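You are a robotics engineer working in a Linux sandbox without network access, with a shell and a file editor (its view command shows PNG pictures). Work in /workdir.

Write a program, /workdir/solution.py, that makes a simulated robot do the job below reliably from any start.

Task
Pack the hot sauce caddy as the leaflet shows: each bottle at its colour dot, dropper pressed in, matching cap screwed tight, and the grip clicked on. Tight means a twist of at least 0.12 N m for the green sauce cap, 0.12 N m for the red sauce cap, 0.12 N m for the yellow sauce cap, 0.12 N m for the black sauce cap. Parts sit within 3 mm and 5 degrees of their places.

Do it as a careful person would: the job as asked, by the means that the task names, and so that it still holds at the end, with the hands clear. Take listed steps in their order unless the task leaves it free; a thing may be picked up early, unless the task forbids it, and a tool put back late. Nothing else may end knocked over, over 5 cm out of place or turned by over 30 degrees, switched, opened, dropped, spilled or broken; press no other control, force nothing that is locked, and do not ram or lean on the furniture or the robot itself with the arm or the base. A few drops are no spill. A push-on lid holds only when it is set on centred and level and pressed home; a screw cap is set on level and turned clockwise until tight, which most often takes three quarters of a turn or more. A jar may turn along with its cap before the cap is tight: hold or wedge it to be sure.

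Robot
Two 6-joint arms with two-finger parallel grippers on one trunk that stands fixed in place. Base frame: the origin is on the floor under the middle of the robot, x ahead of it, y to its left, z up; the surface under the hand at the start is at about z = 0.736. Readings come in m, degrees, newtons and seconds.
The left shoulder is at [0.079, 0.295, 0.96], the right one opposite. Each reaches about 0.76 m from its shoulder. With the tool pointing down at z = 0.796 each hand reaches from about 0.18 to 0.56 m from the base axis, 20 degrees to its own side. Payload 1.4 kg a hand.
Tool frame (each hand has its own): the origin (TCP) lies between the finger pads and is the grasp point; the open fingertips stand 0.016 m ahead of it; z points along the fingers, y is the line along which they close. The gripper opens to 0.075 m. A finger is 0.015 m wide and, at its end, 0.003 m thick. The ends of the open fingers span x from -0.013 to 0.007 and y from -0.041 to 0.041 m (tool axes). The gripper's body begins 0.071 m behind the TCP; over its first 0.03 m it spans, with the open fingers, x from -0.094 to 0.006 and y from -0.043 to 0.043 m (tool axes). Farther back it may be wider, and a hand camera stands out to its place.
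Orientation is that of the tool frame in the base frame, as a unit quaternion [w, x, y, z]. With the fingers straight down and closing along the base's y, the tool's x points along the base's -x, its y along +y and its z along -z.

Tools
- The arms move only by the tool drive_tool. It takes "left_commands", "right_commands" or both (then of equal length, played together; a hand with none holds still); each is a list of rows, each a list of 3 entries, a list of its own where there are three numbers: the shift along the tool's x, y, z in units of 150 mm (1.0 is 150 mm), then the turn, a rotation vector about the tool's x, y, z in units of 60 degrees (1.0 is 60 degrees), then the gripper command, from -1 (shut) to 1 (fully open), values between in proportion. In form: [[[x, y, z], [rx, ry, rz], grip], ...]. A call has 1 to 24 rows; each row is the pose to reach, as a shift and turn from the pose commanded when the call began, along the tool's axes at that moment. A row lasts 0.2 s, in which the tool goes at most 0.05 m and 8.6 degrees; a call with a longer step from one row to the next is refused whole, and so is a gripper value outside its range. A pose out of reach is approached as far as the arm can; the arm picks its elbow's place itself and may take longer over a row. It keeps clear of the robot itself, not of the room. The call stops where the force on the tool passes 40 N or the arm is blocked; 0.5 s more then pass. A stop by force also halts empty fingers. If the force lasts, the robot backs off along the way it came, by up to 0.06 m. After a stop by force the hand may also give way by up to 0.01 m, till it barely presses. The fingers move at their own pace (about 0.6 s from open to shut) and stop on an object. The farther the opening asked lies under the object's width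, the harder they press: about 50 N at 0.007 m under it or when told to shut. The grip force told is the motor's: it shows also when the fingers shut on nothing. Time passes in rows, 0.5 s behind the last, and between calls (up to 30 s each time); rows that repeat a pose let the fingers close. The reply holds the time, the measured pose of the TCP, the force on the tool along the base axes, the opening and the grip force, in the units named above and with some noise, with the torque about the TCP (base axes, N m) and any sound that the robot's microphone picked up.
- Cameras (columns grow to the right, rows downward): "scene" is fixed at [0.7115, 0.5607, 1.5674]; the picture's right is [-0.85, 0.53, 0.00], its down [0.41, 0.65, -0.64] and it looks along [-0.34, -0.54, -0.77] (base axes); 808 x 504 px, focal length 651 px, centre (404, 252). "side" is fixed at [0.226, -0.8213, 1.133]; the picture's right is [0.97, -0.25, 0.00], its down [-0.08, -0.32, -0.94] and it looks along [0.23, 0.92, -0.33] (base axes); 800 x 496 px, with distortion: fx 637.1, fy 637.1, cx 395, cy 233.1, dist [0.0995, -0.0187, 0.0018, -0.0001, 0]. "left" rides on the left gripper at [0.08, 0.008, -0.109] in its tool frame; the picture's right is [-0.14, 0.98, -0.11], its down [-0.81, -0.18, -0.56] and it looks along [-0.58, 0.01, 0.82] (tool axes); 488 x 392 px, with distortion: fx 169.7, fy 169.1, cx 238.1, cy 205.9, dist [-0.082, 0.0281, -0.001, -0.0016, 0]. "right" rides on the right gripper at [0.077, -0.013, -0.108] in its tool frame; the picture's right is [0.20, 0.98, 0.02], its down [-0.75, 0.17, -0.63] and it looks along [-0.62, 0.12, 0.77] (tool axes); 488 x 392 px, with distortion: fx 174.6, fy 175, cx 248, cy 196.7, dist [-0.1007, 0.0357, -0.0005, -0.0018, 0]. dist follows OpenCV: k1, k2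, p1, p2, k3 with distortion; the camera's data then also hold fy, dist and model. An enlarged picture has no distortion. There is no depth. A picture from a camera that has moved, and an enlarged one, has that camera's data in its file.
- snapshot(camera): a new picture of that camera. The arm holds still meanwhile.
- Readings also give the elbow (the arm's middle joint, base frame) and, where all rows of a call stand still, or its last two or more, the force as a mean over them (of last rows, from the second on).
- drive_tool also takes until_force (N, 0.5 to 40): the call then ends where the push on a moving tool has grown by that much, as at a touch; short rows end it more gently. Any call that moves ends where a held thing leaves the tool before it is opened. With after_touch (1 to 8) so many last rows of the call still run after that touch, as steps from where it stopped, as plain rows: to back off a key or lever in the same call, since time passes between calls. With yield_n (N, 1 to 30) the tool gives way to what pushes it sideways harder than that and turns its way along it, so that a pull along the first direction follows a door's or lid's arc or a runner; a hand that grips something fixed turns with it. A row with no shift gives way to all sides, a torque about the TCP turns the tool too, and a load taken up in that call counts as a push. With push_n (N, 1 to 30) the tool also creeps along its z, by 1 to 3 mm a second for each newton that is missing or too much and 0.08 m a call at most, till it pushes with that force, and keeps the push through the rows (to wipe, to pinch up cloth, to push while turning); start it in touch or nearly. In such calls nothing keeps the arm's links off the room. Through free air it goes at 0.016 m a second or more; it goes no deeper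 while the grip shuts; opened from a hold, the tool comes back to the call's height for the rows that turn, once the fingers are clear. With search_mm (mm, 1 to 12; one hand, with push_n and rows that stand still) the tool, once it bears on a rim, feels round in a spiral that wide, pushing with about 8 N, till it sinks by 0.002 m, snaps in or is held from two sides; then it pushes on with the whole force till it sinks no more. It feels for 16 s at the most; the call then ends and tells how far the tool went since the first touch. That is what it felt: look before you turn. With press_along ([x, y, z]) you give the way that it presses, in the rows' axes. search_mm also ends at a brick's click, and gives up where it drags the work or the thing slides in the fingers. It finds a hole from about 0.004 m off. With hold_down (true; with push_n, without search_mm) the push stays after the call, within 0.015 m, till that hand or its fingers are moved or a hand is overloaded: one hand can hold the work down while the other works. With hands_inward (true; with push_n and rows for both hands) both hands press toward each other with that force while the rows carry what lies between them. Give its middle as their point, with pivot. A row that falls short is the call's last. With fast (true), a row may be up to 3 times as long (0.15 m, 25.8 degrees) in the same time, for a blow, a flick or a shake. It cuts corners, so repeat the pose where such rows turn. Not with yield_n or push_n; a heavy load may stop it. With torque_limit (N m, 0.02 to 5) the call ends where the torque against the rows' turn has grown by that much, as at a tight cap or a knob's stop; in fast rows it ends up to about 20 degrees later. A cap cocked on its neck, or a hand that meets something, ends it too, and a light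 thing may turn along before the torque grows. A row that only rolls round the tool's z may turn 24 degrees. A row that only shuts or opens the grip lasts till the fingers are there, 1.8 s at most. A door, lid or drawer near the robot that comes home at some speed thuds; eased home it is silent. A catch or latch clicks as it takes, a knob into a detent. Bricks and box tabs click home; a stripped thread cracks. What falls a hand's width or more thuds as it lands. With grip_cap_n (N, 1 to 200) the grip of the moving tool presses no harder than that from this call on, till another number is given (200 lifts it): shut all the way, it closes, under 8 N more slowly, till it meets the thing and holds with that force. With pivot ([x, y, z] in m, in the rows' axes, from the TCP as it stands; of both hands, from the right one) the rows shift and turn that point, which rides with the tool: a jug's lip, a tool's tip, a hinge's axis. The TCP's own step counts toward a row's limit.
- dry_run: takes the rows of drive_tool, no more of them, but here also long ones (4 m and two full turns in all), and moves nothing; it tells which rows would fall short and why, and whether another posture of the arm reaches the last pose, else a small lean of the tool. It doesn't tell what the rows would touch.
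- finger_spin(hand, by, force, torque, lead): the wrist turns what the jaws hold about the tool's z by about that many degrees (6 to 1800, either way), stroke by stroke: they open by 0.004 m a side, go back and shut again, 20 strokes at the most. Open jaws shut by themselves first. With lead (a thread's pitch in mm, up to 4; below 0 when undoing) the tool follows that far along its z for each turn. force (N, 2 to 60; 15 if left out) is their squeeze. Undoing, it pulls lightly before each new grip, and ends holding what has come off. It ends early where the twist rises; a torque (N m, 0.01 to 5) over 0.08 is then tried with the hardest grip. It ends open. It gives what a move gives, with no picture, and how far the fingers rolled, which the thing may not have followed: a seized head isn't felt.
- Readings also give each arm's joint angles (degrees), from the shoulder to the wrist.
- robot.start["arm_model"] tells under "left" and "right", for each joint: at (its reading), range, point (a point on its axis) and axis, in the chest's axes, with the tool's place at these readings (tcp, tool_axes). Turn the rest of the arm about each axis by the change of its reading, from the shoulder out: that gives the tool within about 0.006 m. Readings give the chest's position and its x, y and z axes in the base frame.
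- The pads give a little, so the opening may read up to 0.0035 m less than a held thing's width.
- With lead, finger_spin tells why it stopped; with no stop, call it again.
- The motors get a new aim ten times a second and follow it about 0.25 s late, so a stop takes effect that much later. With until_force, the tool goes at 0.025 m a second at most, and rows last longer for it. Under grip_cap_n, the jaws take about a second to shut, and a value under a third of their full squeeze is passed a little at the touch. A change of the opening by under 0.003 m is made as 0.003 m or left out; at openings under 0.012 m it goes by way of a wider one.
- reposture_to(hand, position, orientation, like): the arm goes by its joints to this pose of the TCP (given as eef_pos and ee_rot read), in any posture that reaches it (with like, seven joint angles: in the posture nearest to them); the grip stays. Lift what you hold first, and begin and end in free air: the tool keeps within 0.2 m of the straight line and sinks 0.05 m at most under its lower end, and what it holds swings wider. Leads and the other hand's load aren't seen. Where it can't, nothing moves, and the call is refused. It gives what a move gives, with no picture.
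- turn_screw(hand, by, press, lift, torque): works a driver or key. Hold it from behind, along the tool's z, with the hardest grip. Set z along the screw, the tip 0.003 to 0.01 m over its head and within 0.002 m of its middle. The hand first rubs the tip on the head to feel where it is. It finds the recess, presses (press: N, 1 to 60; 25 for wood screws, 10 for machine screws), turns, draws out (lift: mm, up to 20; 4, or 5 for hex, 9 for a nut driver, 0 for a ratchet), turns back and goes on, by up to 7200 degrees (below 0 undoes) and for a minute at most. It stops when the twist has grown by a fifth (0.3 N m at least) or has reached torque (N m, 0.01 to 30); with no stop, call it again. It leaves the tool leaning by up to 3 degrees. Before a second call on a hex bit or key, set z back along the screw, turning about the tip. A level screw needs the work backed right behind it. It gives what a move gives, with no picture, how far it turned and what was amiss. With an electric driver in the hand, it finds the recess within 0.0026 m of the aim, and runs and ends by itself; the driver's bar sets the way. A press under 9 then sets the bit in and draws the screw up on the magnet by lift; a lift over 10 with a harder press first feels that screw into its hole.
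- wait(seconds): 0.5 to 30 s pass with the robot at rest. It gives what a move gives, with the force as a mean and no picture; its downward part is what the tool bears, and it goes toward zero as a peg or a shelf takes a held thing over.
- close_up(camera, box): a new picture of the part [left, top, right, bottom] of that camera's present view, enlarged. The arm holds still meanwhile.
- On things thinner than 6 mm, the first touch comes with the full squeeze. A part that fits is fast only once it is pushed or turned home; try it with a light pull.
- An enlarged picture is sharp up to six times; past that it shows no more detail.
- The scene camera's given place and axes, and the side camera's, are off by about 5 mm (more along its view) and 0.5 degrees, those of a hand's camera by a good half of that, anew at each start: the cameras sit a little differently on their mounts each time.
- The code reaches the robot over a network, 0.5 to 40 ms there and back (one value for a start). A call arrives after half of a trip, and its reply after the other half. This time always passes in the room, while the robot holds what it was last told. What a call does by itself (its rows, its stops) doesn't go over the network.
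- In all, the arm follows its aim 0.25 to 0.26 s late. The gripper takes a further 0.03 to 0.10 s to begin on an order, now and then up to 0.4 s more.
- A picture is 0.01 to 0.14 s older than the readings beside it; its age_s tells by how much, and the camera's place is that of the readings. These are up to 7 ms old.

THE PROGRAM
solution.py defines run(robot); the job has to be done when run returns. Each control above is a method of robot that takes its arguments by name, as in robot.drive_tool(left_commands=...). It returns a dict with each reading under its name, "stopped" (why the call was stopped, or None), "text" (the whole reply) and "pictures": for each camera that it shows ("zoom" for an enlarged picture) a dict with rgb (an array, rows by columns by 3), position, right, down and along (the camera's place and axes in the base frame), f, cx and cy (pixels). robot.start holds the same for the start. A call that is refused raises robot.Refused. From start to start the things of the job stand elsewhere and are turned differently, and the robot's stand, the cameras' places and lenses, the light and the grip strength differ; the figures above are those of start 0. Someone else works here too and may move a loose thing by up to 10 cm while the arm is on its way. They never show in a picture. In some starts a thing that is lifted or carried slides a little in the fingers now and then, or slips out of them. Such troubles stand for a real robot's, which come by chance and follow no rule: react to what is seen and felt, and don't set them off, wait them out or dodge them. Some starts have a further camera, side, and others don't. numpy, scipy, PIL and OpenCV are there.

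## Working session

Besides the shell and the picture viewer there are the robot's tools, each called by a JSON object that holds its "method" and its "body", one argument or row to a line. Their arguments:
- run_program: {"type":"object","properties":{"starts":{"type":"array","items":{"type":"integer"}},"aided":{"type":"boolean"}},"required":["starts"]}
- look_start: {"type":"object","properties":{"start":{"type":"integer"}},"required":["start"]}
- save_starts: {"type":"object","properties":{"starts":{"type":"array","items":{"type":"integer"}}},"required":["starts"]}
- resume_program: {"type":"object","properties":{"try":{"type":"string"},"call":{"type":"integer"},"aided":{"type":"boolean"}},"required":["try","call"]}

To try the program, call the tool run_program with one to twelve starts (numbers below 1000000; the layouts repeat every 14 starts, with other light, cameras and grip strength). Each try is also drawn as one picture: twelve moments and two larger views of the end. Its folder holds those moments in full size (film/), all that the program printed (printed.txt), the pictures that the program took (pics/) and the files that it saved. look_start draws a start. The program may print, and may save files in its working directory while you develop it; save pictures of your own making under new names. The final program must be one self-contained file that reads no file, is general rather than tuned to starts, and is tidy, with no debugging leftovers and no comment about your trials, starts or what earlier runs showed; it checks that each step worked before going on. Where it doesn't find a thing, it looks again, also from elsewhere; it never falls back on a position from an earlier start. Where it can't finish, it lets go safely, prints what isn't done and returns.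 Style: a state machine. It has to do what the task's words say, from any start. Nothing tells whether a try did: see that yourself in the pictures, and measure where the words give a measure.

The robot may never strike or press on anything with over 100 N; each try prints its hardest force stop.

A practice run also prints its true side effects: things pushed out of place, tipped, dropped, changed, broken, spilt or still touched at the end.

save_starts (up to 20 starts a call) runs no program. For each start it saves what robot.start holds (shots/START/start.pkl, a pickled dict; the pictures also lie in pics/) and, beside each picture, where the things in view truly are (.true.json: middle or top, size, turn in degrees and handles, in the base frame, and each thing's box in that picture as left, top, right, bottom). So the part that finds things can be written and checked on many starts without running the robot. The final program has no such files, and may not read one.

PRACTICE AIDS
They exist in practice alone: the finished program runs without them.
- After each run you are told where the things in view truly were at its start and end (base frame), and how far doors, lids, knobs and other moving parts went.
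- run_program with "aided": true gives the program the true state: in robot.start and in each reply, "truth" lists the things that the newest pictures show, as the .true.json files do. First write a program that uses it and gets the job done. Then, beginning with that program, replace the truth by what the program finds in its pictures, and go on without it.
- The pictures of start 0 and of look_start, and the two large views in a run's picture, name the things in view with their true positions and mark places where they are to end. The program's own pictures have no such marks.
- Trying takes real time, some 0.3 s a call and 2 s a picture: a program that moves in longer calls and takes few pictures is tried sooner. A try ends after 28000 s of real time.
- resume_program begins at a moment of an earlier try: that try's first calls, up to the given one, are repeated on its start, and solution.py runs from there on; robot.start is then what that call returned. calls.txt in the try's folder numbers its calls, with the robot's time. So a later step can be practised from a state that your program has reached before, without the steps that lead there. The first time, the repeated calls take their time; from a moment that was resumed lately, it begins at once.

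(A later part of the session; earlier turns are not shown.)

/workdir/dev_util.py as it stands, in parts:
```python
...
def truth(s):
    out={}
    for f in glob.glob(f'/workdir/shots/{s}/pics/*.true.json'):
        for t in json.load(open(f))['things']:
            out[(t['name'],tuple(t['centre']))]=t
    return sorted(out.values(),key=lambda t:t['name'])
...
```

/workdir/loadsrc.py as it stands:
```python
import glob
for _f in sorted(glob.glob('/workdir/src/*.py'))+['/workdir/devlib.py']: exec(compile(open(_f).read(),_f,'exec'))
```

```bash
cd /workdir && cat src/70_skills.py
```

```text
# ---------------------------------------------------------------- moving, taking and setting down

IN_HAND = np.array([1.5 * MM, 0.4 * MM, 1.5 * MM, 0.7 * DEG, 2.5 * DEG, 0.7 * DEG])
TIGHT = 0.22  # N m; well over what is asked, as the reading is rough


class Worker:
    """The skills that all steps share. One arm works while the other stands aside and watches."""

    def __init__(self, station):
        self.station, self.planner, self.arm, self.turn = station, Planner(station), None, np.eye(4)

    # moving

    def travel(self, arm, goal, pace=0.034):
        if arm.lost_aim:
            arm.regain_aim()
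        path = [arm.q]
        for q in self.planner.route(arm, goal):
            share = np.linspace(0, 1, int(arm.sweep(path[-1], q) / pace) + 3)[1:, None]
            path += list(path[-1] + (q - path[-1]) * (share - np.sin(2 * np.pi * share) / 10))
        arm.follow(path)

    def stand_aside(self, arm):
        points = apply(self.station.caddy.pose, corners((-0.07, 0, 0.07), (-0.07, 0, 0.07), (0.05, 0.12, 0.19)))
        self.travel(arm, self.planner.vantage(arm, points))

    def engage(self, arm):
        if self.arm is not arm:
            self.stand_aside(self.station.partner(arm))
        self.arm = arm

    def glide(self, T, pace=0.012, **options):
        """Moves the tool straight to a pose."""
        arm, start = self.arm, self.arm.world()
        turn, shift = to_rotvec(T[:3, :3] @ start[:3, :3].T), T[:3, 3] - start[:3, 3]
        shares = np.linspace(0, 1, int(max(norm(shift), 0.15 * norm(turn)) / pace) + 2)[1:]
        arm.follow([arm.solve(pose(to_matrix(turn * s) @ start[:3, :3], start[:3, 3] + shift * s)) for s in shares],
                   **options)

    def set_fingers(self, opening, force=200):
        self.arm.opening = min(opening, WIDEST)
        self.arm.send([self.arm.q + self.arm.lead(self.arm.q, 0) + self.arm.push] * 5, grip_cap_n=force)

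    def let_go(self, rise=0.045):
        """Stops pressing, opens the fingers a little and raises the hand."""
        arm = self.arm
        arm.follow([arm.q] * 2, rest=0)
        arm.held = None
        self.set_fingers(max(arm.opening, arm.gap + LEAVING_GAP + 2 * MM) if arm.opening < arm.gap else arm.opening)
        self.glide(lifted(arm.world(), 0.02), 0.007)
        arm.follow(np.linspace(arm.q, self.planner.raised(arm, arm.q, rise - 0.02), 3)[1:])

    # seeing

    def sight(self, part, looseness=1.0):
        """Locates a part that may have shifted a little, also by what is fitted to it; tells whether it is there."""
        station = self.station
        play = IN_HAND if part.frame.parent in station.arms else part.play
        tops = [top for top in station.caps + station.droppers if top.base is part and top.fitted][:1]
        for times in (looseness, 3):
            part.frame.loosen(play * times)
            if any(station.look(*tops, part)):
                return True
        return False

    def require(self, *parts, looseness=1.0):
        for part in parts:
            if not self.sight(part, looseness):
                raise Trouble(f"the {part} isn't where it was")

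    # taking

    def grasp(self, part, plan):
        """Brings the open hand over a part, makes sure that the part is still there, and shuts the fingers on it."""
        self.engage(plan.arm)
        arm = self.arm
        arm.opening = min(plan.width + TAKING_GAP, WIDEST)
        self.travel(arm, self.planner.raised(arm, arm.solve(part.pose @ plan.hold), 0.045))
        self.require(part)
        target = part.pose @ plan.hold
        self.glide(lifted(target, 0.025), 0.008, free=True)
        self.glide(target, 0.006, free=True)
        miss = arm.settle(target, 0.9 * MM, tries=6)
        if miss > 4 * MM:
            raise Trouble(f"the hand doesn't get to the {part}")
        self.set_fingers(0)
        debug("grasp", versus(self.station, part), "miss %.1f gap %.1f of %.1f" % (miss / MM, arm.gap / MM, plan.width / MM))  # DEV
        if not -4.5 * MM < arm.gap - plan.width < 3 * MM:
            raise Trouble(f"the fingers missed the {part}")

    def lift(self, part, plan, rise):
        """Lifts a part that the fingers have centred between them."""
        arm = self.arm
        T = inv(arm.world()) @ part.pose
        pinch, across = apply(plan.hold, [PAD])[0], unit(plan.hold[:3, 1] * [1, 1, 0])
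        pinch -= across * (across @ pinch) * (part.kind is not CADDY)
        R = swing(T[:3, :3] @ across, [0, 1, 0]) @ T[:3, :3]
        T = pose(R, apply(T, [pinch])[0] * [1, 0, 1] - R @ pinch)
        self.station.attach(part, arm, IN_HAND, arm.world() @ T)
        arm.held, arm.width, part.entered = part, arm.gap, False
        if rise:
            self.glide(lifted(arm.world(), rise), 0.006)
        self.require(part, looseness=0)
        debug("held", versus(self.station, part), to_rotvec(part.frame.T[:3, :3] @ R.T) / DEG, (part.frame.T - T)[:3, 3] / MM)  # DEV

    def take(self, part, plan):
        if not np.isfinite(plan.cost):
            raise Trouble(f"no hand can move the {part}")
        self.grasp(part, plan)
        if part.kind in (CADDY, BOTTLE, CAP) and not part.entered:
            self.station.spots.append(part.spot())
        self.lift(part, plan, plan.rise)

    # setting down

    def tool_for(self, goal):
        """The tool pose that puts the held part at a pose."""
        return goal @ inv(self.arm.held.frame.local())

    def best_turn(self, goal, drop):
        """The turn of the held part about its axis that suits the arm best at a goal."""
        arm, turns = self.arm, self.arm.held.kind.turns
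        cost = self.planner.rate(arm, self.tool_for(goal @ turns), arm.gap + LEAVING_GAP,
                                 self.planner.obstacles(arm), drop)
        if not np.isfinite(cost.min()):
            raise Trouble(f"the {arm.held} can't be set down as it is held")
        return turns[cost.argmin()]

    def put_down(self, goal):
        """Sets the held part down on the table or on a board."""
        station, arm, part = self.station, self.arm, self.arm.held
        goal = inv(station.table.world()) @ goal @ self.best_turn(goal, 0.012)
        self.travel(arm, arm.solve(self.tool_for(shifted(station.table.world() @ goal, 0.018 * UP))))
        self.sight(part)
        goal = station.table.world() @ goal
        self.glide(self.tool_for(shifted(goal, 5 * MM * UP)), 0.005, free=True)
        arm.settle(self.tool_for(shifted(goal, 5 * MM * UP)), 1.5 * MM, self.foot(), tries=4)
        self.glide(self.tool_for(shifted(goal, -2 * MM * UP)), 0.003)
        station.attach(part, station.table, spread(2, 0, 0, 2) if part.kind in GROUNDED else spread(2, 1, 1, 2), goal)
        self.let_go()
        self.require(part)
        debug("put down", versus(station, part))  # DEV

    def put_aside(self):
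        """Puts the held part on the free spot that suits the arm best."""
        arm, part = self.arm, self.arm.held
        stops = self.planner.stops(part)
        cost = self.planner.rate(arm, self.tool_for(stops[:, None] @ part.kind.turns), arm.gap + LEAVING_GAP,
                                 self.planner.obstacles(arm), 0.012, 4)
        if not np.isfinite(cost).any():
            raise Trouble(f"there is no place to put the {part} down")
        self.put_down(stops[cost.min(1).argmin()])

    def foot(self):
        """Points round the lower end of the held part, in the tool's axes."""
        part = self.arm.held
        x, y, _ = part.shape.vertices.max(0) * part.scale
        return apply(part.frame.local(), corners((-x, x), (-y, y), (0,)))

    def over_seat(self, height, aside=(0, 0, 0)):
        """The tool pose that has the held part over its seat."""
        return self.tool_for(self.arm.held.seat @ pose(p=aside + height * UP) @ self.turn)

    def swing_down(self, depth):
        return np.eye(6)[1] * depth / self.arm.levers(self.arm.q, self.foot().mean(0))[1]

    def poise(self, entry, tries=12):
        """Holds the part just off a tool pose, so that the shoulder alone can swing it down there."""
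        arm, foot = self.arm, self.foot()
        q = arm.rough_solve(entry)
        above = arm.predict(q - self.swing_down(2.5 * MM))
        way = unit((apply(above, foot) - apply(arm.predict(q), foot)).mean(0))
        return arm.settle(above, arm.held.fitting.play * MM, foot, 0.8 * way, tries)

    def line_up(self):
        """Holds the part over its seat, by sight."""
        arm, part = self.arm, self.arm.held
        self.travel(arm, self.planner.raised(arm, arm.solve(self.over_seat(part.depth)), 0.018))
        for attempt in range(4):
            self.require(part.base, part, looseness=1 / (1 + 4 * attempt))
            miss = self.poise(self.over_seat(part.depth), 0)
            debug("line_up", "%.2f" % (miss / MM), versus(self.station, part), "||", versus(self.station, part.base))  # DEV
            if miss < 2 * part.fitting.play * MM:
                break
            if not attempt:
                self.glide(self.over_seat(part.depth + 0.009), 0.004, free=True)
            self.poise(self.over_seat(part.depth))

    def peck(self, tries=8):
        """Dips the held part at the opening of its seat, a little elsewhere each time, until it goes in."""
        arm, part = self.arm, self.arm.held
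        for attempt in range(tries):
            aside = part.fitting.play * MM * np.sqrt(max(attempt - 1, 0)) * rot(2, 2.4 * attempt)[:, 0]
            if self.poise(self.over_seat(part.depth, aside)) > 2.5 * MM:
                raise Trouble(f"the {part} can't be lined up")
            for _ in range(2):
                over = part.misfit().above - part.depth
                arm.follow(np.linspace(arm.q, arm.q + self.swing_down(over + 4.5 * MM), 4)[1:])
                debug("peck", attempt, offset(part), "of %.1f" % (part.depth / MM), arm.force)  # DEV
                misfit = part.misfit()
                if misfit.above < part.depth - min(2.5 * MM, 0.35 * part.depth) and misfit.aside < 5 * MM:
                    return
            arm.follow([arm.q - self.swing_down(3.5 * MM)])
        raise Trouble(f"the {part} doesn't enter its seat")

    def press(self, part, most):
        """Presses down on a part; on one that clicks home, harder and harder till it does."""
        arm, clicks = self.arm, part.fitting.clicks
        for force in np.linspace(0, most, most // 3 + 1)[1:] if clicks else [most]:
            arm.follow([arm.q] * 3, arm.exerting(arm.q, -force * UP, part.centre))
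            debug("press %d" % force, offset(part), arm.force, self.station.sounds)  # DEV
            if clicks and any("snap" in sound or "click" in sound for sound in self.station.sounds):
                part.clicked = True
                return

    def insert(self):
        """Puts the held part into its seat and lets go."""
        arm, part = self.arm, self.arm.held
        if part.in_seat():
            self.turn = pose(rot(2, heading((inv(part.seat) @ part.pose)[:3, 0])))
        else:
            self.turn = self.best_turn(part.seat, part.depth)
            self.line_up()
            self.peck()
        self.station.sounds.clear()
        if part.kind is BOTTLE:
            self.glide(self.over_seat(2.5 * MM), 0.004)
            self.require(part.base, part, looseness=0.5)
            arm.settle(self.over_seat(2.5 * MM), 0.7 * MM, self.foot(), tries=6)
        if not part.fitting.clicks:
            self.glide(self.over_seat(0), 0.004)
            self.glide(self.over_seat(-2 * MM), 0.004)
        if part.fitting.force:
            self.press(part, part.fitting.force)
        debug("down", offset(part), arm.force)  # DEV
        if part.misfit().above > 0.012:
            raise Trouble(f"the {part} is stuck on its way in")
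        self.station.attach(part, part.base.frame, spread(1, 1.5, 1, 1))
        part.entered = True
        self.let_go()
        self.require(part.base, part)
        debug("inserted", offset(part), versus(self.station, part), "||", versus(self.station, part.base))  # DEV

    def push_home(self, part):
        """Presses a part that stands in its seat with the tips of the shut fingers."""
        touches = from_above(0, 0, part.kind.height / MM, 0, slants=SLANTS[SLANTS >= 0])
        plan = self.planner.transfer(part, [part.pose], 0.02, 0, grasps=touches)
        if not np.isfinite(plan.cost):
            raise Trouble(f"no hand can press the {part}")
        self.engage(plan.arm)
        arm = self.arm
        arm.opening = 0
        self.travel(arm, self.planner.raised(arm, arm.solve(part.pose @ plan.hold), 0.02))
        self.require(part.base, part)
        self.glide(shifted(part.pose @ plan.hold, 3 * MM * UP), 0.005, free=True)
        arm.settle(shifted(part.pose @ plan.hold, 3 * MM * UP), 0.6 * MM)
        self.station.sounds.clear()
        self.glide(shifted(part.pose @ plan.hold, -MM * UP), 0.003)
        self.press(part, 33)
        self.let_go()
        part.frame.loosen(spread(0.3, 2, 1, 0))
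        self.require(part.base, part)

    # screwing

    def twist(self):
        """The torque about the upright that the tool meets."""
        return np.mean([self.station.call("wait", seconds=0.5)[self.arm.side + "_ft_torque"][2] for _ in range(3)])

    def screw(self, cap, plan):
        """Turns a cap stroke by stroke, with a grip that slips before the thread can strip, till it is tight."""
        station, arm, force = self.station, plan.turner, 20
        self.arm, arm.opening = arm, CAP_GRASPS[0].width * cap.scale + RETURN_GAP
        opening, stroke = arm.opening, shifted(plan.stroke, cap.pose[:3, 3])
        self.travel(arm, self.planner.raised(arm, arm.solve(stroke[0]), 0.035))
        self.require(cap.base, looseness=0.5)
        stroke = shifted(plan.stroke, cap.pose[:3, 3])
        arm.settle(lifted(stroke[0], 0.02), MM, tries=4)
        self.glide(stroke[0], 0.006, free=True)
        arm.settle(stroke[0], 0.8 * MM, tries=4)
        arm.follow([arm.solve(T) for T in stroke])
        idle = self.twist()
        for _ in range(int(1500 * DEG / STROKE_STEP / (len(stroke) - 1))):
            arm.follow([arm.solve(T) for T in stroke[::-1]], free=True)
            cap.frame.loosen(spread(0.1, 0.8, 0.1, 0))
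            cap.base.frame.loosen(spread(0.7, 0, 0.2, 0))
            station.look(cap)
            stroke = shifted(plan.stroke, cap.pose[:3, 3])
            down = cap.misfit().above < (SCREWED_DOWN + 1.5 - cap.place[2]) * MM * cap.scale
            force += 4 * down
            arm.settle(stroke[0], 0.6 * MM, tries=4)
            self.set_fingers(0, force)
            path = [arm.solve(T) for T in stroke]
            arm.follow(path, [arm.exerting(q, -8 * UP, cap.centre) for q in path])
            twist = arm.torque[2] - idle
            twist = self.twist() - idle if twist > 0.7 * TIGHT else twist
            debug("stroke", offset(cap), "force %d twist %.2f idle %.2f gap %.1f" % (force, twist, idle, arm.gap / MM), arm.force, versus(station, cap).split("|")[-1], versus(station, cap.base).split("|")[-1])  # DEV
            arm.follow([arm.q] * 2, rest=0)
            self.set_fingers(opening)
            if down and twist > TIGHT:
                cap.tight, cap.place[2] = True, SCREWED_DOWN
                break
        self.let_go()
        self.stand_aside(arm)
```

```bash
cd /workdir && cat src/80_job.py; cat devlib.py
```

```text
# ---------------------------------------------------------------- the job

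class State(Enum):
    SURVEY = auto()
    CADDY = auto()
    DOTS = auto()
    DIVIDERS = auto()
    BOTTLES = auto()
    DROPPERS = auto()
    CAPS = auto()
    TIGHTEN = auto()
    GRIP = auto()
    INSPECT = auto()
    RECOVER = auto()
    GIVE_UP = auto()
    DONE = auto()


class Job:
    """The state machine. Each state does one piece of work, checks it, and names the next state."""

    TRIES, TROUBLES = 7, 20

    def __init__(self, robot):
        self.robot, self.station = robot, Station(robot)
        self.worker = Worker(self.station)
        self.planner = self.worker.planner
        self.tries, self.troubles, self.eyes = Counter(), 0, []
        self.berth, self.votes = None, np.zeros((len(CELLS), len(COLOURS)))

    def run(self, state=State.SURVEY):
        while state is not State.DONE:
            checkpoint(self, state)  # DEV
            try:
                state = getattr(self, state.name.lower())()
            except (Trouble, self.robot.Refused) as trouble:
                print(f"{state.name}: {trouble}")
                debug("TROUBLE", state.name, trouble)  # DEV
                self.troubles += 1
                if state is State.GIVE_UP:
                    break
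                state = State.RECOVER if self.troubles < self.TROUBLES else State.GIVE_UP
        print("Not done: " + ", ".join(self.undone()) if self.undone() else "The caddy is packed.")

    def undone(self):
        return [f"{part} (not tight)" if part.fitted else str(part) for part in self.station.parts
                if part.base and not (part.tight if part.kind is CAP else part.fitted)]

    def survey(self):
        """Looks over the table from a new vantage, checks what is known and searches for what isn't."""
        station, worker, first = self.station, self.worker, not self.eyes
        for arm in station.arms:
            arm.opening = arm.opening if arm.held else 0.04
            worker.travel(arm, self.planner.vantage(arm, station.workspace(0.1), self.eyes[-6:]))
            self.eyes.append(arm.mount.world()[:3, 3])
            if first:
                station.calibrate_mount(arm)
        worker.arm = None
        for part in station.known():
            if part.kind.grasps and not part.fitted and part.frame.parent not in station.arms:
                self.check_on(part)
        missing = [part for part in station.parts if not part.found]
        if any(part.kind.grasps for part in missing):
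            search = Search(station)
            for part in missing:
                search.find(part)
                debug("found" if part.found else "MISSING", versus(station, part))  # DEV
        again = first and not all(part.found for part in station.parts if part.kind.grasps)
        return State.SURVEY if again else State.CADDY

    def check_on(self, part):
        """Looks for a loose part at and near its last place, and notes if it is gone."""
        station = self.station
        if not self.worker.sight(part):
            part.frame.loosen(spread(5, 4, 0.25 / part.radius, 0.3 / part.radius) * (part.kind not in GROUNDED))
            part.found = station.locate(part, station.photograph(part, []), least=2) > 0
        if part.entered and not (part.found and part.in_seat()):
            part.entered = False
            station.attach(part, station.table, spread(1, 1, 2, 2))

    def caddy(self):
        """Brings the caddy to where both hands can work on it."""
        caddy, worker = self.station.caddy, self.worker
        if not caddy.found:
            raise Trouble("the caddy isn't in sight")
        if not caddy.fitted:
            if caddy.frame.parent is self.station.table:
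                self.berth = self.planner.berthing()
                debug("berth %.1f" % self.berth.cost, self.berth.goal[:3, 3] / MM, heading(self.berth.goal[:3, 0]) / DEG) if np.isfinite(self.berth.cost) else 0  # DEV
                worker.take(caddy, self.berth)
            worker.engage(self.berth.arm)
            worker.put_down(self.berth.goal)
            caddy.fitted, worker.arm = True, None
        return State.DOTS

    def dots(self):
        """Reads the colour dots on the caddy's floor and walls, and so gives each bottle its place."""
        station, caddy = self.station, self.station.caddy
        if any(bottle.place[:2].any() for bottle in station.bottles):
            return State.DIVIDERS
        views = station.photograph(caddy, [])
        for votes, cell in zip(self.votes, CELLS):
            colours = station.colours(apply(caddy.sized, DOTS * (*cell, 1)), views)
            votes += np.bincount(np.argmax([likeness(colours, colour) for colour in COLOURS], 0), minlength=len(COLOURS))
        orders = sorted((self.votes[order, range(len(order))].sum(), order)
                        for order in itertools.permutations(range(len(CELLS))))
        debug("dots", self.votes.tolist(), orders[-2:])  # DEV
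        if orders[-1][0] - orders[-2][0] < 8:
            raise Trouble("the colour dots can't be told apart")
        for bottle, k in zip(station.bottles, orders[-1][1]):
            bottle.place[:2] = np.multiply(CELLS[k], (DOT_X, DOT_Y))
        return State.DIVIDERS

    def dividers(self):
        return State.DIVIDERS if self.fit_next([self.station.low, self.station.tall]) else State.BOTTLES

    def bottles(self):
        return State.BOTTLES if self.fit_next(self.easiest_first(self.station.bottles)) else State.DROPPERS

    def droppers(self):
        return State.DROPPERS if self.fit_next(self.easiest_first(self.station.droppers)) else State.CAPS

    def caps(self):
        if any(cap.fitted and not cap.tight for cap in self.station.caps):
            return State.TIGHTEN
        return State.CAPS if self.fit_next(self.easiest_first(self.station.caps)) else State.GRIP

    def tighten(self):
        """One hand holds a bottle while the other screws its cap tight."""
        worker, cap = self.worker, next(cap for cap in self.station.caps if cap.fitted and not cap.tight)
        self.count_try(cap)
        bottle, plan = cap.base, self.planner.screwing(cap)
        if not plan:
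            raise Trouble(f"the hands can't get at the {cap}")
        debug("screwing", cap, plan.turner.side, "cost %.1f slant %.0f stroke %d" % (plan.cost, plan.slant / DEG, 5 * len(plan.stroke) - 5))  # DEV
        worker.grasp(bottle, plan)
        worker.screw(cap, plan)
        worker.arm = plan.arm
        worker.let_go()
        worker.require(bottle.base, bottle)
        self.judge(bottle)
        return State.BOTTLES

    def grip(self):
        return State.GRIP if self.fit_next([self.station.grip]) else State.INSPECT

    def inspect(self):
        """With the hands clear, checks once more what may have shifted."""
        station, worker = self.station, self.worker
        for arm in station.arms:
            worker.stand_aside(arm)
        worker.sight(station.caddy)
        for part in (station.tall, station.grip, *station.bottles):
            if worker.sight(part):
                self.judge(part)
        return State.DIVIDERS if self.undone() else State.DONE

    def recover(self):
        """Frees the hands, the upper one first, and notes what they have lost."""
        station, worker = self.station, self.worker
        station.call("wait", seconds=1)
        for arm in sorted(station.arms, key=lambda arm: -arm.world()[2, 3]):
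            worker.arm, part = arm, arm.held
            if arm.lost_aim:
                arm.regain_aim()
            if part and arm.gap < min(0.5 * arm.width, 3 * MM):
                debug("LOST", part)  # DEV
                station.attach(part, station.table, spread(1, 1, 1, 1))
                part.found, arm.held = False, None
            if not arm.held:
                worker.let_go()
            elif part.base and part.in_seat():
                worker.glide(shifted(arm.world(), (part.depth + 0.008 - part.misfit().above) * UP), 0.005)
            if arm.held and self.tries[part] % 3 == 2:
                worker.put_aside()
            if station.caddy.found:
                worker.stand_aside(arm)
        return State.SURVEY

    def give_up(self):
        """Lets go safely and takes the hands clear."""
        for arm in sorted(self.station.arms, key=lambda arm: -arm.world()[2, 3]):
            self.worker.arm = arm
            if arm.lost_aim:
                arm.regain_aim()
            self.worker.put_aside() if arm.held else self.worker.let_go()
            self.worker.stand_aside(arm)
        return State.DONE

    # fitting one part

    @staticmethod
    def easiest_first(parts):
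        return sorted(parts, key=lambda part: (not isinstance(part.frame.parent, Arm), not part.entered, not part.found,
                                               tilt_of(part.pose) > 10 * DEG, part.centre[0]))

    def count_try(self, part):
        self.tries[part] += 1
        if self.tries[part] > self.TRIES:
            self.troubles = self.TROUBLES
            raise Trouble(f"the {part} has been tried too often")

    def fit_next(self, parts):
        """Has one go at the first of some parts that isn't in its place; tells whether there was one."""
        worker, part = self.worker, next((part for part in parts if not part.fitted), None)
        if not part:
            return False
        self.count_try(part)
        if not part.found:
            raise Trouble(f"the {part} isn't in sight")
        if part.entered and part.fitting.clicks:
            worker.push_home(part)
        elif self.fetch(part):
            worker.insert()
        self.judge(part)
        return True

    def fetch(self, part):
        """Takes a part so that it can go to its seat, or else makes that easier; tells which."""
        worker, planner = self.worker, self.planner
        for arm in self.station.arms:
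            if arm.held:
                worker.engage(arm)
                if arm.held is part:
                    return True
                worker.put_aside()
        direct = planner.delivery(part)
        if direct.cost > 4 and self.make_way(part, direct.cost):
            return False
        plan = direct if direct.cost < 7 or part.entered else min(direct, planner.staging(part), key=lambda p: p.cost)
        debug("fetch", part, "direct %.1f plan %.1f" % (direct.cost, plan.cost), *((plan.arm.side, plan.hold[:3, 3] / MM, "slant %.0f" % (180 - tilt_of(plan.hold) / DEG), "goal", plan.goal[:3, 3] / MM, "%.0f" % (tilt_of(plan.goal) / DEG)) if np.isfinite(plan.cost) else ()))  # DEV
        worker.take(part, plan)
        if plan is not direct:
            worker.put_down(plan.goal)
        return plan is direct

    def make_way(self, part, cost):
        """Moves a loose neighbour aside if a part is much easier to take without it; tells whether it did."""
        station = self.station
        for other in station.known():
            if other.base and other is not part and not other.entered and norm((other.centre - part.centre)[:2]) < 0.12:
                if Planner(station, without=other).delivery(part).cost < min(cost - 2.5, 7):
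                    plan = self.planner.staging(other, shun=(part, station.caddy))
                    debug("make way", other, plan.cost)  # DEV
                    if np.isfinite(plan.cost):
                        self.worker.take(other, plan)
                        self.worker.put_down(plan.goal)
                        return True
        return False

    def judge(self, part):
        """Notes whether a part sits well, and if so, ties it to its seat."""
        misfit, seat = part.misfit(), part.seat
        home = part.clicked or misfit.above < (0.9 if part.fitting.clicks else 2.4) * MM
        part.entered = part.entered and part.in_seat()
        part.fitted = part.entered and home and misfit.aside < 2.2 * MM and misfit.tilt < 4 * DEG
        debug("judge", part, part.fitted, offset(part))  # DEV
        if part.fitted and part.kind is not TALL_DIVIDER:
            aside = (inv(seat) @ part.pose)[:3, 3] * [1, 1, 0] * (part.kind is BOTTLE)
            self.station.attach(part, part.base.frame, part.play / 3, seat @ pose(p=aside))
        elif not part.entered:
            self.station.attach(part, self.station.table, spread(1, 1, 1, 1))


def run(robot):
    Job(robot).run()
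# dev helpers executed after the sources
import sys,time,pickle,traceback
np.set_printoptions(precision=1,suppress=True,linewidth=200,floatmode='fixed')
DEV=SimpleNamespace(log=None,n=0,calls=0,truth=[],pics=True)
def debug(*a):
    if DEV.log is None: DEV.log=open('log.txt','w')
    print('[%d]'%DEV.calls,*a,file=DEV.log,flush=True)
def debug_fit(st,body,first,traces):
    e=st.estimator; x=e.x; out=[]; sur=e.surprise if traces else 0
    for t0 in first:
        view=t0.view; DEV.n+=1; cam=([k for k,c in st.cameras.items() if c.frame is view.frame] or['?'])[0]
        rel=lambda:apply(inv(view.frame.world()),[body.centre])[0]; e.x=e.kept; a=rel(); e.x=x; d=norm(rel()-a)
        ok=[t for t in traces if t.view is view]; f=ok[0] if ok else Trace(view,body,st.blockers())
        if not ok:
            f.merit=0
            if len(f.ids): f.search(4); f.equations(1.3)
        out.append('#%d %s %s%.2f/%.1f d%.1f'%(DEV.n,cam[:2],'' if ok else '!',f.merit,t0.share,d/MM))
        if not DEV.pics: continue
        im=view.rgb.copy()
        for t,c in((t0,(255,0,255)),(f,(0,255,255))):
            for p in t.pixels: cv2.circle(im,tuple((p*16).astype(int)),8 if t is t0 else 14,c,-1,cv2.LINE_AA,4)
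        lo=np.maximum(t0.pixels.min(0)-60,0).astype(int); hi=(t0.pixels.max(0)+60).astype(int); im=im[lo[1]:hi[1],lo[0]:hi[0]].copy()
        cv2.putText(im,'%d %.2f'%(DEV.n,f.merit),(3,14),0,.5,(255,255,0),1)
        os.makedirs('fits',exist_ok=True); cv2.imwrite('fits/%04d.jpg'%DEV.n,im[...,::-1],[1,90])
    debug('  fit',body if isinstance(body,Part) else 'other','x2 %.0f'%sur,' '.join(out))
class Spy:
    def __init__(s,robot): s.r=robot; s.start=robot.start; s.Refused=robot.Refused
    def __getattr__(s,n):
        def f(**k):
            r=getattr(s.r,n)(**k); DEV.calls+=1; DEV.last=r; DEV.time=r.get('time',getattr(DEV,'time',0))
            if r.get('truth'):
                new={t['name'] for t in r['truth']}; DEV.truth=r['truth']+[t for t in DEV.truth if t['name'] not in new]
            if r.get('stopped'): debug('STOPPED',r['stopped'])
            for l in r['text'].split('\n'):
                if n not in('close_up','snapshot') and not l.startswith(('time','left','right','chest','truth')): debug('TEXT',l[:200])
            return r
        return f
def true_pose(t,kind,scale):
    R=rot(2,t['yaw']*DEG)@rot(1,t['tilt']*DEG)
    return pose(R,t['centre']-R@(kind.shape.centre*scale))
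def seed(st,truth,noise=3):
    scale=[t for t in truth if t['name']=='tall divider'][0]['size'][2]/.176; dr=iter(st.droppers)
    for t in truth:
        n=t['name']; w=n.split()
        p={'sauce caddy':st.caddy,'low divider':st.low,'tall divider':st.tall,'caddy grip':st.grip}.get(n) or (next(dr) if n=='dropper insert' else st.bottles[w[0]] if w[-1]=='bottle' else st.caps[w[0]] if w[-1]=='cap' else None)
        if p: st.attach(p,st.table,spread(noise,noise if p is not st.caddy else 0,.2,noise),true_pose(t,p.kind,scale)); p.found=True
        if p is st.caddy: st.table.T[2,3]=t['foot_top_z'][0]; p.frame.T[2,3]=0
    return scale
def show(p): T=p.pose; return '%s %s yaw %.1f tilt %.1f'%(p,p.centre/MM,heading(T[:3,0])/DEG,tilt_of(T)/DEG)
def versus(st,p):
    c=[t for t in DEV.truth if t['name'].split()[-1] in (p.kind.name.split()[-1],'insert' if p.kind is DROPPER else '')]
    if not c: return show(p)
    t=min(c,key=lambda t:norm(t['centre']-p.centre)); return show(p)+' | true %s yaw %s tilt %s'%(np.array(t['centre'])/MM,t['yaw'],t['tilt'])
def offline(s):
    import dev_util
    st=Station(SimpleNamespace(start=dev_util.load(s))); DEV.truth=dev_util.truth(s); st.estimator.size=seed(st,DEV.truth); return st
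def debug_move(a,start,path,sense,shy,free):
    with open('moves.pkl','ab') as f: pickle.dump(dict(call=DEV.calls,side=a.side,start=start,path=np.array(path),sense=sense,shy=shy,free=free,q=a.q,aim=a.aim,push=a.push,extra=a.extra,lead=a.lead(a.q,sense),held=str(a.held),force=a.force,torque=a.torque,who=sys._getframe(2).f_code.co_name),f)
def offset(part):
    E=inv(part.seat)@part.pose; return '%s t%s'%(E[:3,3]/MM,E[:2,2]/DEG)+('' if part.kind.round else ' y%.1f'%((heading(E[:3,0])/DEG+90)%180-90))
def _names(robot):
    d={n:v for n,v in globals().items() if isinstance(v,(type,Kind)) and n!='SimpleNamespace'}; d.update({n+'.shape':v.shape for n,v in list(d.items()) if isinstance(v,Kind)}); d['robot']=robot; return d
def checkpoint(job,state):
    ids={id(v):n for n,v in _names(job.robot).items()}; os.makedirs('ck',exist_ok=True)
    with open('ck/%04d.pkl'%DEV.calls,'wb') as f:
        p=pickle.Pickler(f); p.persistent_id=lambda o:ids.get(id(o)); p.dump((job,state.name,DEV.calls,DEV.truth))
    _libc.malloc_trim(0); import resource
    if DEV.calls!=getattr(DEV,'ck',-1) or state.name in('DONE','GIVE_UP'): debug('STATE',state.name,'t %.0f cpu %.0f mb %d'%(getattr(DEV,'time',0),time.process_time(),resource.getrusage(0).ru_maxrss//1000))
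    DEV.ck=DEV.calls
def restore(robot,file):
    names=_names(robot); u=pickle.Unpickler(open(glob.glob(file)[0],'rb')); u.persistent_load=names.get
    job,state,DEV.calls,DEV.truth=u.load(); return job,State[state]
def dev_run(robot,hook=None):
    robot=Spy(robot)
    try:
        if robot.start.get('time',1)>0:
            job,state=restore(robot,open('/workdir/resume.txt').read().strip()); job.station.call('wait',seconds=.5)
        else: job,state=Job(robot),State.SURVEY
        if hook: hook(job)
        job.run(state)
    except Exception: debug(traceback.format_exc()); print(traceback.format_exc()[-150:])
def resume(robot,file,make=lambda r:Station(r)):
    file=glob.glob('/workdir/runs/'+file+'.pkl')[0]; d=pickle.load(open(file,'rb')); now=robot.start
    robot.start=d.get('start') or pickle.load(open('/workdir/shots/%s/start.pkl'%file.split('start')[1].split('/')[0],'rb'))
    made=make(robot); st=getattr(made,'station',made); e=st.estimator; m=e.members; e.P=np.pad(d['P'],(0,len(e.x)-len(d['P']))); e.size=d['size']
    for f,s in zip(m[:m.index(st.table)+1],d['members']):
        if isinstance(f,Frame): f.parent=None if s['parent'] is None else m[s['parent']]; f.T=s['T']
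        else: f.__dict__.update(s); f.held=None if s['held'] is None else st.parts[s['held']]
    for a in st.arms: a.read(now)
    DEV.more=d['more']; return made
def assembled(st,x,y,yaw,capz=124):
    s=st.scale*MM; c=st.caddy.frame; z=np.zeros(6); c.place(st.table,pose(rot(2,yaw*DEG),(x,y,0)),z)
    st.low.frame.place(c,pose(rot(2,np.pi/2),(0,0,FLOOR*s)),z); st.tall.frame.place(c,pose(p=(0,0,FLOOR*s)),z)
    for col,cell,d in zip(COLOURS,CELLS,st.droppers):
        b=st.bottles[col].frame; b.place(c,pose(p=np.array([*cell,1])*(DOT_X,DOT_Y,FLOOR)*s),z); d.frame.place(b,pose(p=132.5*s*UP),z); st.caps[col].frame.place(b,pose(p=capz*s*UP),z)
def replay(s,k=0,st=None,make=lambda r:Station(r)):
    d=sorted(glob.glob('/workdir/runs/*_start%d/survey0.pkl'%s))[-1].rsplit('/',1)[0]; S=pickle.load(open(d+'/survey%d.pkl'%k,'rb')); cache={}; made=None
    if st is None: made=resume(SimpleNamespace(start=S['last']),d.split('/')[-1]+'/aside%d'%k,make); st=getattr(made,'station',made)
    else:
        for a in st.arms: a.read(S['last'])
    def close_up(camera,box):
        c=st.cameras[camera]; zoom=c.size[0]/(box[2]-box[0]); f=c.f*zoom; hi=bool(f>1.15*S['panos'][camera,False]['f'] and (camera,True) in S['panos']); p=S['panos'][camera,hi]; DEV.calls+=1
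        if (camera,hi) not in cache: cache[camera,hi]=cv2.imread(d+'/pano%d_%s_%d.jpg'%(k,camera,hi))[...,::-1].copy()
        m=((np.array(box[:2])+box[2:])/2-c.centre)/c.f; u=m
        for _ in range(9): r2=min(u@u,3); u=m/(1+c.bulge[0]*r2+c.bulge[1]*r2**2)
        cen=c.size/2-u*f; g=f/p['f']; sh=cen-.5-g*(np.array([p['cx'],p['cy']])-.5)
        if abs(g-1)<.03: g=1.; f=p['f']; sh=np.round(cen-np.array([p['cx'],p['cy']])); cen=sh+[p['cx'],p['cy']]
        return {'pictures':{'zoom':dict(rgb=cv2.warpAffine(cache[camera,hi],np.column_stack([g*np.eye(2),sh]),c.size.tolist()),f=f,cx=cen[0],cy=cen[1])}}
    for n,c in st.cameras.items(): c.panorama=lambda pts,n=n,c=c:View(dict(S['panos'][n,False],rgb=cv2.imread(d+'/pano%d_%s_0.jpg'%(k,n))[...,::-1]),c.frame)
    st.robot.close_up=close_up; DEV.truth=S['truth']; return made or st

import ctypes,fcntl
_libc=ctypes.CDLL('libc.so.6')
_survey=Job.survey
def _locked(job):
    f=None
    while not f and any(not p.found and p.kind.grasps for p in job.station.parts):
        for k in range(3):
            g=open('/tmp/slot%d'%k,'w')
            try: fcntl.flock(g,fcntl.LOCK_EX|fcntl.LOCK_NB); f=g; break
            except OSError: g.close()
        else: import select; select.select([],[],[],2)
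    try: return _survey(job)
    finally: _libc.malloc_trim(0); f and f.close()
Job.survey=_locked
def fake_read(arm,q,gap=.06):
    T=arm.forward(q); s=arm.side
    arm.read({s+'_joint angles':np.insert(q/DEG,2,0),s+'_ee_rot':np.roll(Rotation.from_matrix(T[:3,:3]).as_quat(),1),s+'_eef_pos':T[:3,3],'chest position':np.array([0,0,.96]),s+'_finger_gap':gap,s+'_ft_torque':[0,0,0],s+'_force':[0,0,0]})
def picture_of(run,call):
    import json
    d='/workdir/runs/'+run; calls=[l.split() for l in open(d+'/calls.txt')]; k=[int(c[0]) for c in calls if c[-1]=='close_up'].index(call)
    f=sorted(glob.glob(d+'/pics/*zoom*.png'),key=lambda f:int(f.split('/')[-1].split('_')[0]))[k]
    p=json.load(open(f[:-4]+'.json')); p['rgb']=cv2.imread(f)[...,::-1].copy(); return p
```

```bash
cd /workdir && grep -H "fetch tall\|berth\|judge tall" runs/03[012]*/log.txt | cut -c1-200; cat tmp/pk.py; cat ed.py; ls tmp/d*/ck | head -40 | tr '\n' ' '
```

```text
runs/030_start0/log.txt:[103] berth 2.6 [390.0   0.0 738.3] 0.0
runs/030_start0/log.txt:[200] fetch tall divider direct 1.5 plan 1.5 right [  0.0   4.6 159.1] slant 30
runs/030_start0/log.txt:[330] fetch tall divider direct inf plan inf
runs/030_start0/log.txt:[394] fetch tall divider direct inf plan inf
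runs/030_start0/log.txt:[452] fetch tall divider direct inf plan inf
runs/030_start0/log.txt:[521] fetch tall divider direct inf plan inf
runs/030_start0/log.txt:[590] fetch tall divider direct inf plan inf
runs/030_start0/log.txt:[654] fetch tall divider direct inf plan inf
runs/030_start11/log.txt:[100] berth 2.4 [390.0  30.0 743.4] 0.0
runs/030_start11/log.txt:[215] fetch tall divider direct 1.2 plan 1.2 right [  0.0   3.0 165.9] slant 20
runs/030_start11/log.txt:[268] judge tall divider True [ 0.6 -0.2 -0.2] t[-0.1  0.2] y0.1
runs/030_start2/log.txt:[99] berth 2.3 [390.0 -10.0 748.1] 0.0
runs/030_start2/log.txt:[188] fetch tall divider direct 0.7 plan 0.7 right [ -1.2   0.0 147.6] slant 10
runs/030_start2/log.txt:[271] judge tall divider True [ 0.0 -0.2 -0.1] t[-0.0 -0.1] y-0.0
runs/030_start3/log.txt:[100] berth 2.8 [400.0  50.0 736.0] 0.0
runs/030_start3/log.txt:[209] fetch tall divider direct 1.4 plan 1.4 right [  0.0   4.6 161.0] slant 30
runs/030_start3/log.txt:[285] judge tall divider True [ 0.6  0.1 -0.2] t[-0.1  0.0] y0.0
runs/032_start0/log.txt:[254] berth 2.3 [390.0   0.0 742.3] 0.0
runs/032_start0/log.txt:[410] berth 2.2 [390.0   0.0 743.1] 0.0
runs/032_start0/log.txt:[546] berth 2.3 [390.0   0.0 743.5] 0.0
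runs/032_start1/log.txt:[100] berth 2.5 [390.0 -20.0 741.6] 0.0
runs/032_start1/log.txt:[369] fetch tall divider direct inf plan inf
runs/032_start1/log.txt:[794] fetch tall divider direct inf plan inf
runs/032_start1/log.txt:[891] fetch tall divider direct inf plan inf
runs/032_start1/log.txt:[951] fetch tall divider direct inf plan inf
runs/032_start10/log.txt:[204] berth 3.8 [390.0  95.0 749.0] 0.0
runs/032_start10/log.txt:[300] fetch tall divider direct 1.6 plan 1.6 right [  0.0   5.8 165.6] slant 38 goal [390.8 104.4 755.7] 0
runs/032_start10/log.txt:[416] fetch tall divider direct 1.6 plan 1.6 right [  0.0   5.8 165.5] slant 38 goal [390.9 104.4 755.9] 0
runs/032_start10/log.txt:[522] fetch tall divider direct 1.6 plan 1.6 right [  0.0   5.8 165.5] slant 38 goal [390.8 104.6 755.9] 0
runs/032_start10/log.txt:[600] fetch tall divider direct 1.6 plan 1.6 right [  0.0   5.8 165.5] slant 38 goal [390.8 104.6 755.9] 0
runs/032_start10/log.txt:[668] fetch tall divider direct 1.6 plan 1.6 right [  0.0   5.8 165.5] slant 38 goal [390.8 104.6 755.9] 0
runs/032_start10/log.txt:[745] fetch tall divider direct 1.6 plan 1.6 right [  0.0   5.8 165.6] slant 38 goal [390.8 104.6 755.8] 0
runs/032_start10/log.txt:[815] fetch tall divider direct 1.6 plan 1.6 right [  0.0   5.8 165.6] slant 38 goal [390.8 104.6 755.8] 0
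runs/032_start12/log.txt:[102] berth 2.4 [390.0 -25.0 731.7] 0.0
runs/032_start12/log.txt:[197] fetch tall divider direct 0.9 plan 0.9 right [ -3.0   0.0 144.9] slant 20 goal [388.8 -24.3 739.4] 0
runs/032_start12/log.txt:[277] judge tall divider True [-0.3 -0.4 -0.1] t[ 0.0 -0.1] y-0.0
runs/032_start12/log.txt:[2305] judge tall divider True [ 0.1  0.2 -0.4] t[0.0 0.0] y0.1
runs/032_start3/log.txt:[100] berth 2.8 [400.0  50.0 736.0] 0.0
runs/032_start3/log.txt:[478] fetch tall divider direct inf plan inf
runs/032_start3/log.txt:[583] fetch tall divider direct inf plan 8.9 right [  0.0  13.2 159.0] slant 70 goal [500.9 -48.6 737.0] 0
runs/032_start3/log.txt:[821] fetch tall divider direct inf plan inf
runs/032_start3/log.txt:[888] fetch tall divider direct inf plan inf
runs/032_start4/log.txt:[101] berth 2.4 [390.0 -35.0 740.8] 0.0
runs/032_start4/log.txt:[220] fetch tall divider direct 1.2 plan 1.2 right [  0.0   3.0 178.7] slant 20 goal [387.6 -26.6 750.9] 0
runs/032_start4/log.txt:[343] judge tall divider True [-0.0  0.0 -0.4] t[ 0.0 -0.0] y-0.0
runs/032_start5/log.txt:[103] berth 2.3 [390.0  10.0 750.8] 0.0
runs/032_start5/log.txt:[338] fetch tall divider direct 1.2 plan 1.2 right [  0.0   3.0 176.7] slant 20 goal [388.6   6.0 752.4] 0
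runs/032_start5/log.txt:[408] judge tall divider True [-0.2 -0.7 -0.5] t[-0.2  0.1] y0.2
runs/032_start7/log.txt:[100] berth 2.2 [390.0   0.0 748.3] 0.0
runs/032_start7/log.txt:[190] fetch tall divider direct 1.3 plan 1.3 right [  0.0   4.6 169.3] slant 30 goal [390.2  -0.8 757.5] 0
runs/032_start7/log.txt:[244] judge tall divider True [-0.4 -0.4 -0.3] t[-0.1  0.1] y0.2
runs/032_start7/log.txt:[2269] judge tall divider True [-0.5  0.5 -0.4] t[0.0 0.0] y0.1
runs/032_start9/log.txt:[101] berth 2.7 [390.0  55.0 739.5] 0.0
runs/032_start9/log.txt:[223] fetch tall divider direct 1.1 plan 1.1 right [ -4.6   0.0 163.3] slant 30 goal [390.1  55.0 747.0] 0
runs/032_start9/log.txt:[299] judge tall divider True [-0.4 -0.0 -0.2] t[-0.1  0.1] y-0.2
exec(open('/workdir/loadsrc.py').read())
os.chdir('/workdir/tmp')
def desc(p): return 'inf' if not np.isfinite(p.cost) else '%.1f %s slant %.0f w%.0f goal %s yaw %.0f tilt %.0f'%(p.cost,p.arm.side[0],180-tilt_of(p.hold)/DEG,p.width/MM,np.int32(p.goal[:2,3]/MM),heading(p.goal[:3,0])/DEG,tilt_of(p.goal)/DEG)
def prepared(s):
    job,_=restore(SimpleNamespace(),'/workdir/tmp/d%d/ck/0000.pkl'%s); st=job.station; P=job.planner; P.without=None
    b=P.berthing(); st.spots.append(st.caddy.spot()); st.attach(st.caddy,st.table,spread(1,0,0,1),b.goal); job.b=b
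    return job,st,P
if __name__=='__main__':
  for s in map(int,sys.argv[1:]):
    job,st,P=prepared(s); t0=time.time()
    d=st.tall.shape.distance(apply(inv(st.tall.sized)@st.low.sized,LOW_DIVIDER.cloud)).min()*st.scale
    a=P.transfer(st.low,[st.low.seat],.024,.052); b=Planner(st,st.tall).transfer(st.low,[st.low.seat],.024,.052)
    print(s,'berth',desc(job.b),'| d %.0f low %.1f without %.1f'%(d/MM,a.cost,b.cost),'| park',desc(P.staging(st.tall,[st.low,st.caddy])) if a.cost>b.cost+1 else '','%.0fs'%(time.time()-t0))
import glob
def sub(name,a,b,count=1):
    p=glob.glob(f'/workdir/src/*{name}*.py')[0] if '.' not in name else '/workdir/'+name
    s=open(p).read(); assert a in s,(name,a[:60]); open(p,'w').write(s.replace(a,b) if count==0 else s.replace(a,b,count))
def between(name,a,b,new):
    p=glob.glob(f'/workdir/src/*{name}*.py')[0] if '.' not in name else '/workdir/'+name
    s=open(p).read(); i=s.index(a); j=s.index(b,i+1) if b else len(s); open(p,'w').write(s[:i]+new+s[j:])
tmp/d0/ck: 0000.pkl  tmp/d1/ck: 0000.pkl  tmp/d10/ck: 0000.pkl  tmp/d11/ck: 0000.pkl  tmp/d12/ck: 0000.pkl  tmp/d2/ck: 0000.pkl  tmp/d3/ck: 0000.pkl  tmp/d4/ck: 0000.pkl  tmp/d5/ck: 0000.pkl  tmp/d6/ck: 0000.pkl  tmp/d7/ck: 0000.pkl  tmp/d8/ck: 0000.pkl  tmp/d9/ck: 0000.pkl 
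```

```bash
cd /workdir && python - <<'E'
import dev_util
for s in range(14):
    t={x['name']:x for x in dev_util.truth(s)}
    print(s,*['%s %s %4.0f |'%(n[:4],[round(v,2) for v in t[n]['centre'][:2]],t[n]['yaw']) for n in ('tall divider','low divider','sauce caddy','caddy grip') if n in t])
E
```

```text
0 tall [0.62, -0.18]  103 | low  [0.57, -0.2]  104 | sauc [0.56, 0.03]  -17 | cadd [0.49, -0.16] -138 |
1 tall [0.58, -0.28]   76 | low  [0.54, -0.25]   77 | sauc [0.59, -0.05]  -94 | cadd [0.47, -0.19]  161 |
2 tall [0.52, -0.28]   75 | low  [0.45, -0.27]   75 | sauc [0.5, -0.07]  147 | cadd [0.4, -0.22] -176 |
3 tall [0.57, -0.16]   83 | low  [0.52, -0.17]   81 | sauc [0.52, 0.03]  -26 | cadd [0.45, -0.08]  142 |
4 tall [0.56, -0.27]   89 | low  [0.48, -0.27]   89 | sauc [0.51, -0.04] -178 | cadd [0.42, -0.26]  114 |
5 tall [0.57, -0.19]  105 | low  [0.52, -0.2]   98 | sauc [0.53, 0.04]  -79 | cadd [0.45, -0.22] -115 |
6 tall [0.63, -0.2]   80 | low  [0.54, -0.19]   82 | sauc [0.58, 0.09]  101 | cadd [0.47, -0.15]   97 |
7 tall [0.57, -0.22]   94 | low  [0.5, -0.23]   94 | sauc [0.49, -0.01]  140 | cadd [0.43, -0.18]   42 |
8 tall [0.55, -0.33]   84 | low  [0.48, -0.33]   84 | sauc [0.52, -0.1]  137 | cadd [0.42, -0.36]  -78 |
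9 tall [0.57, -0.23]   73 | low  [0.5, -0.21]   73 | sauc [0.54, 0.01]  -17 | cadd [0.41, -0.19]   47 |
10 tall [0.63, -0.04]  110 | low  [0.56, -0.07]  110 | sauc [0.51, 0.14]  168 | cadd [0.48, -0.11]  -57 |
11 tall [0.53, -0.16]  109 | low  [0.49, -0.16]  101 | sauc [0.45, 0.04]   -5 | cadd [0.41, -0.13]  -19 |
12 tall [0.54, -0.34]   75 | low  [0.46, -0.32]   73 | sauc [0.42, -0.06]  -91 | cadd [0.4, -0.29]   89 |
13 tall [0.56, -0.25]   70 | low  [0.49, -0.23]   70 | sauc [0.54, 0.03]  113 | cadd [0.43, -0.19]   54 |
```

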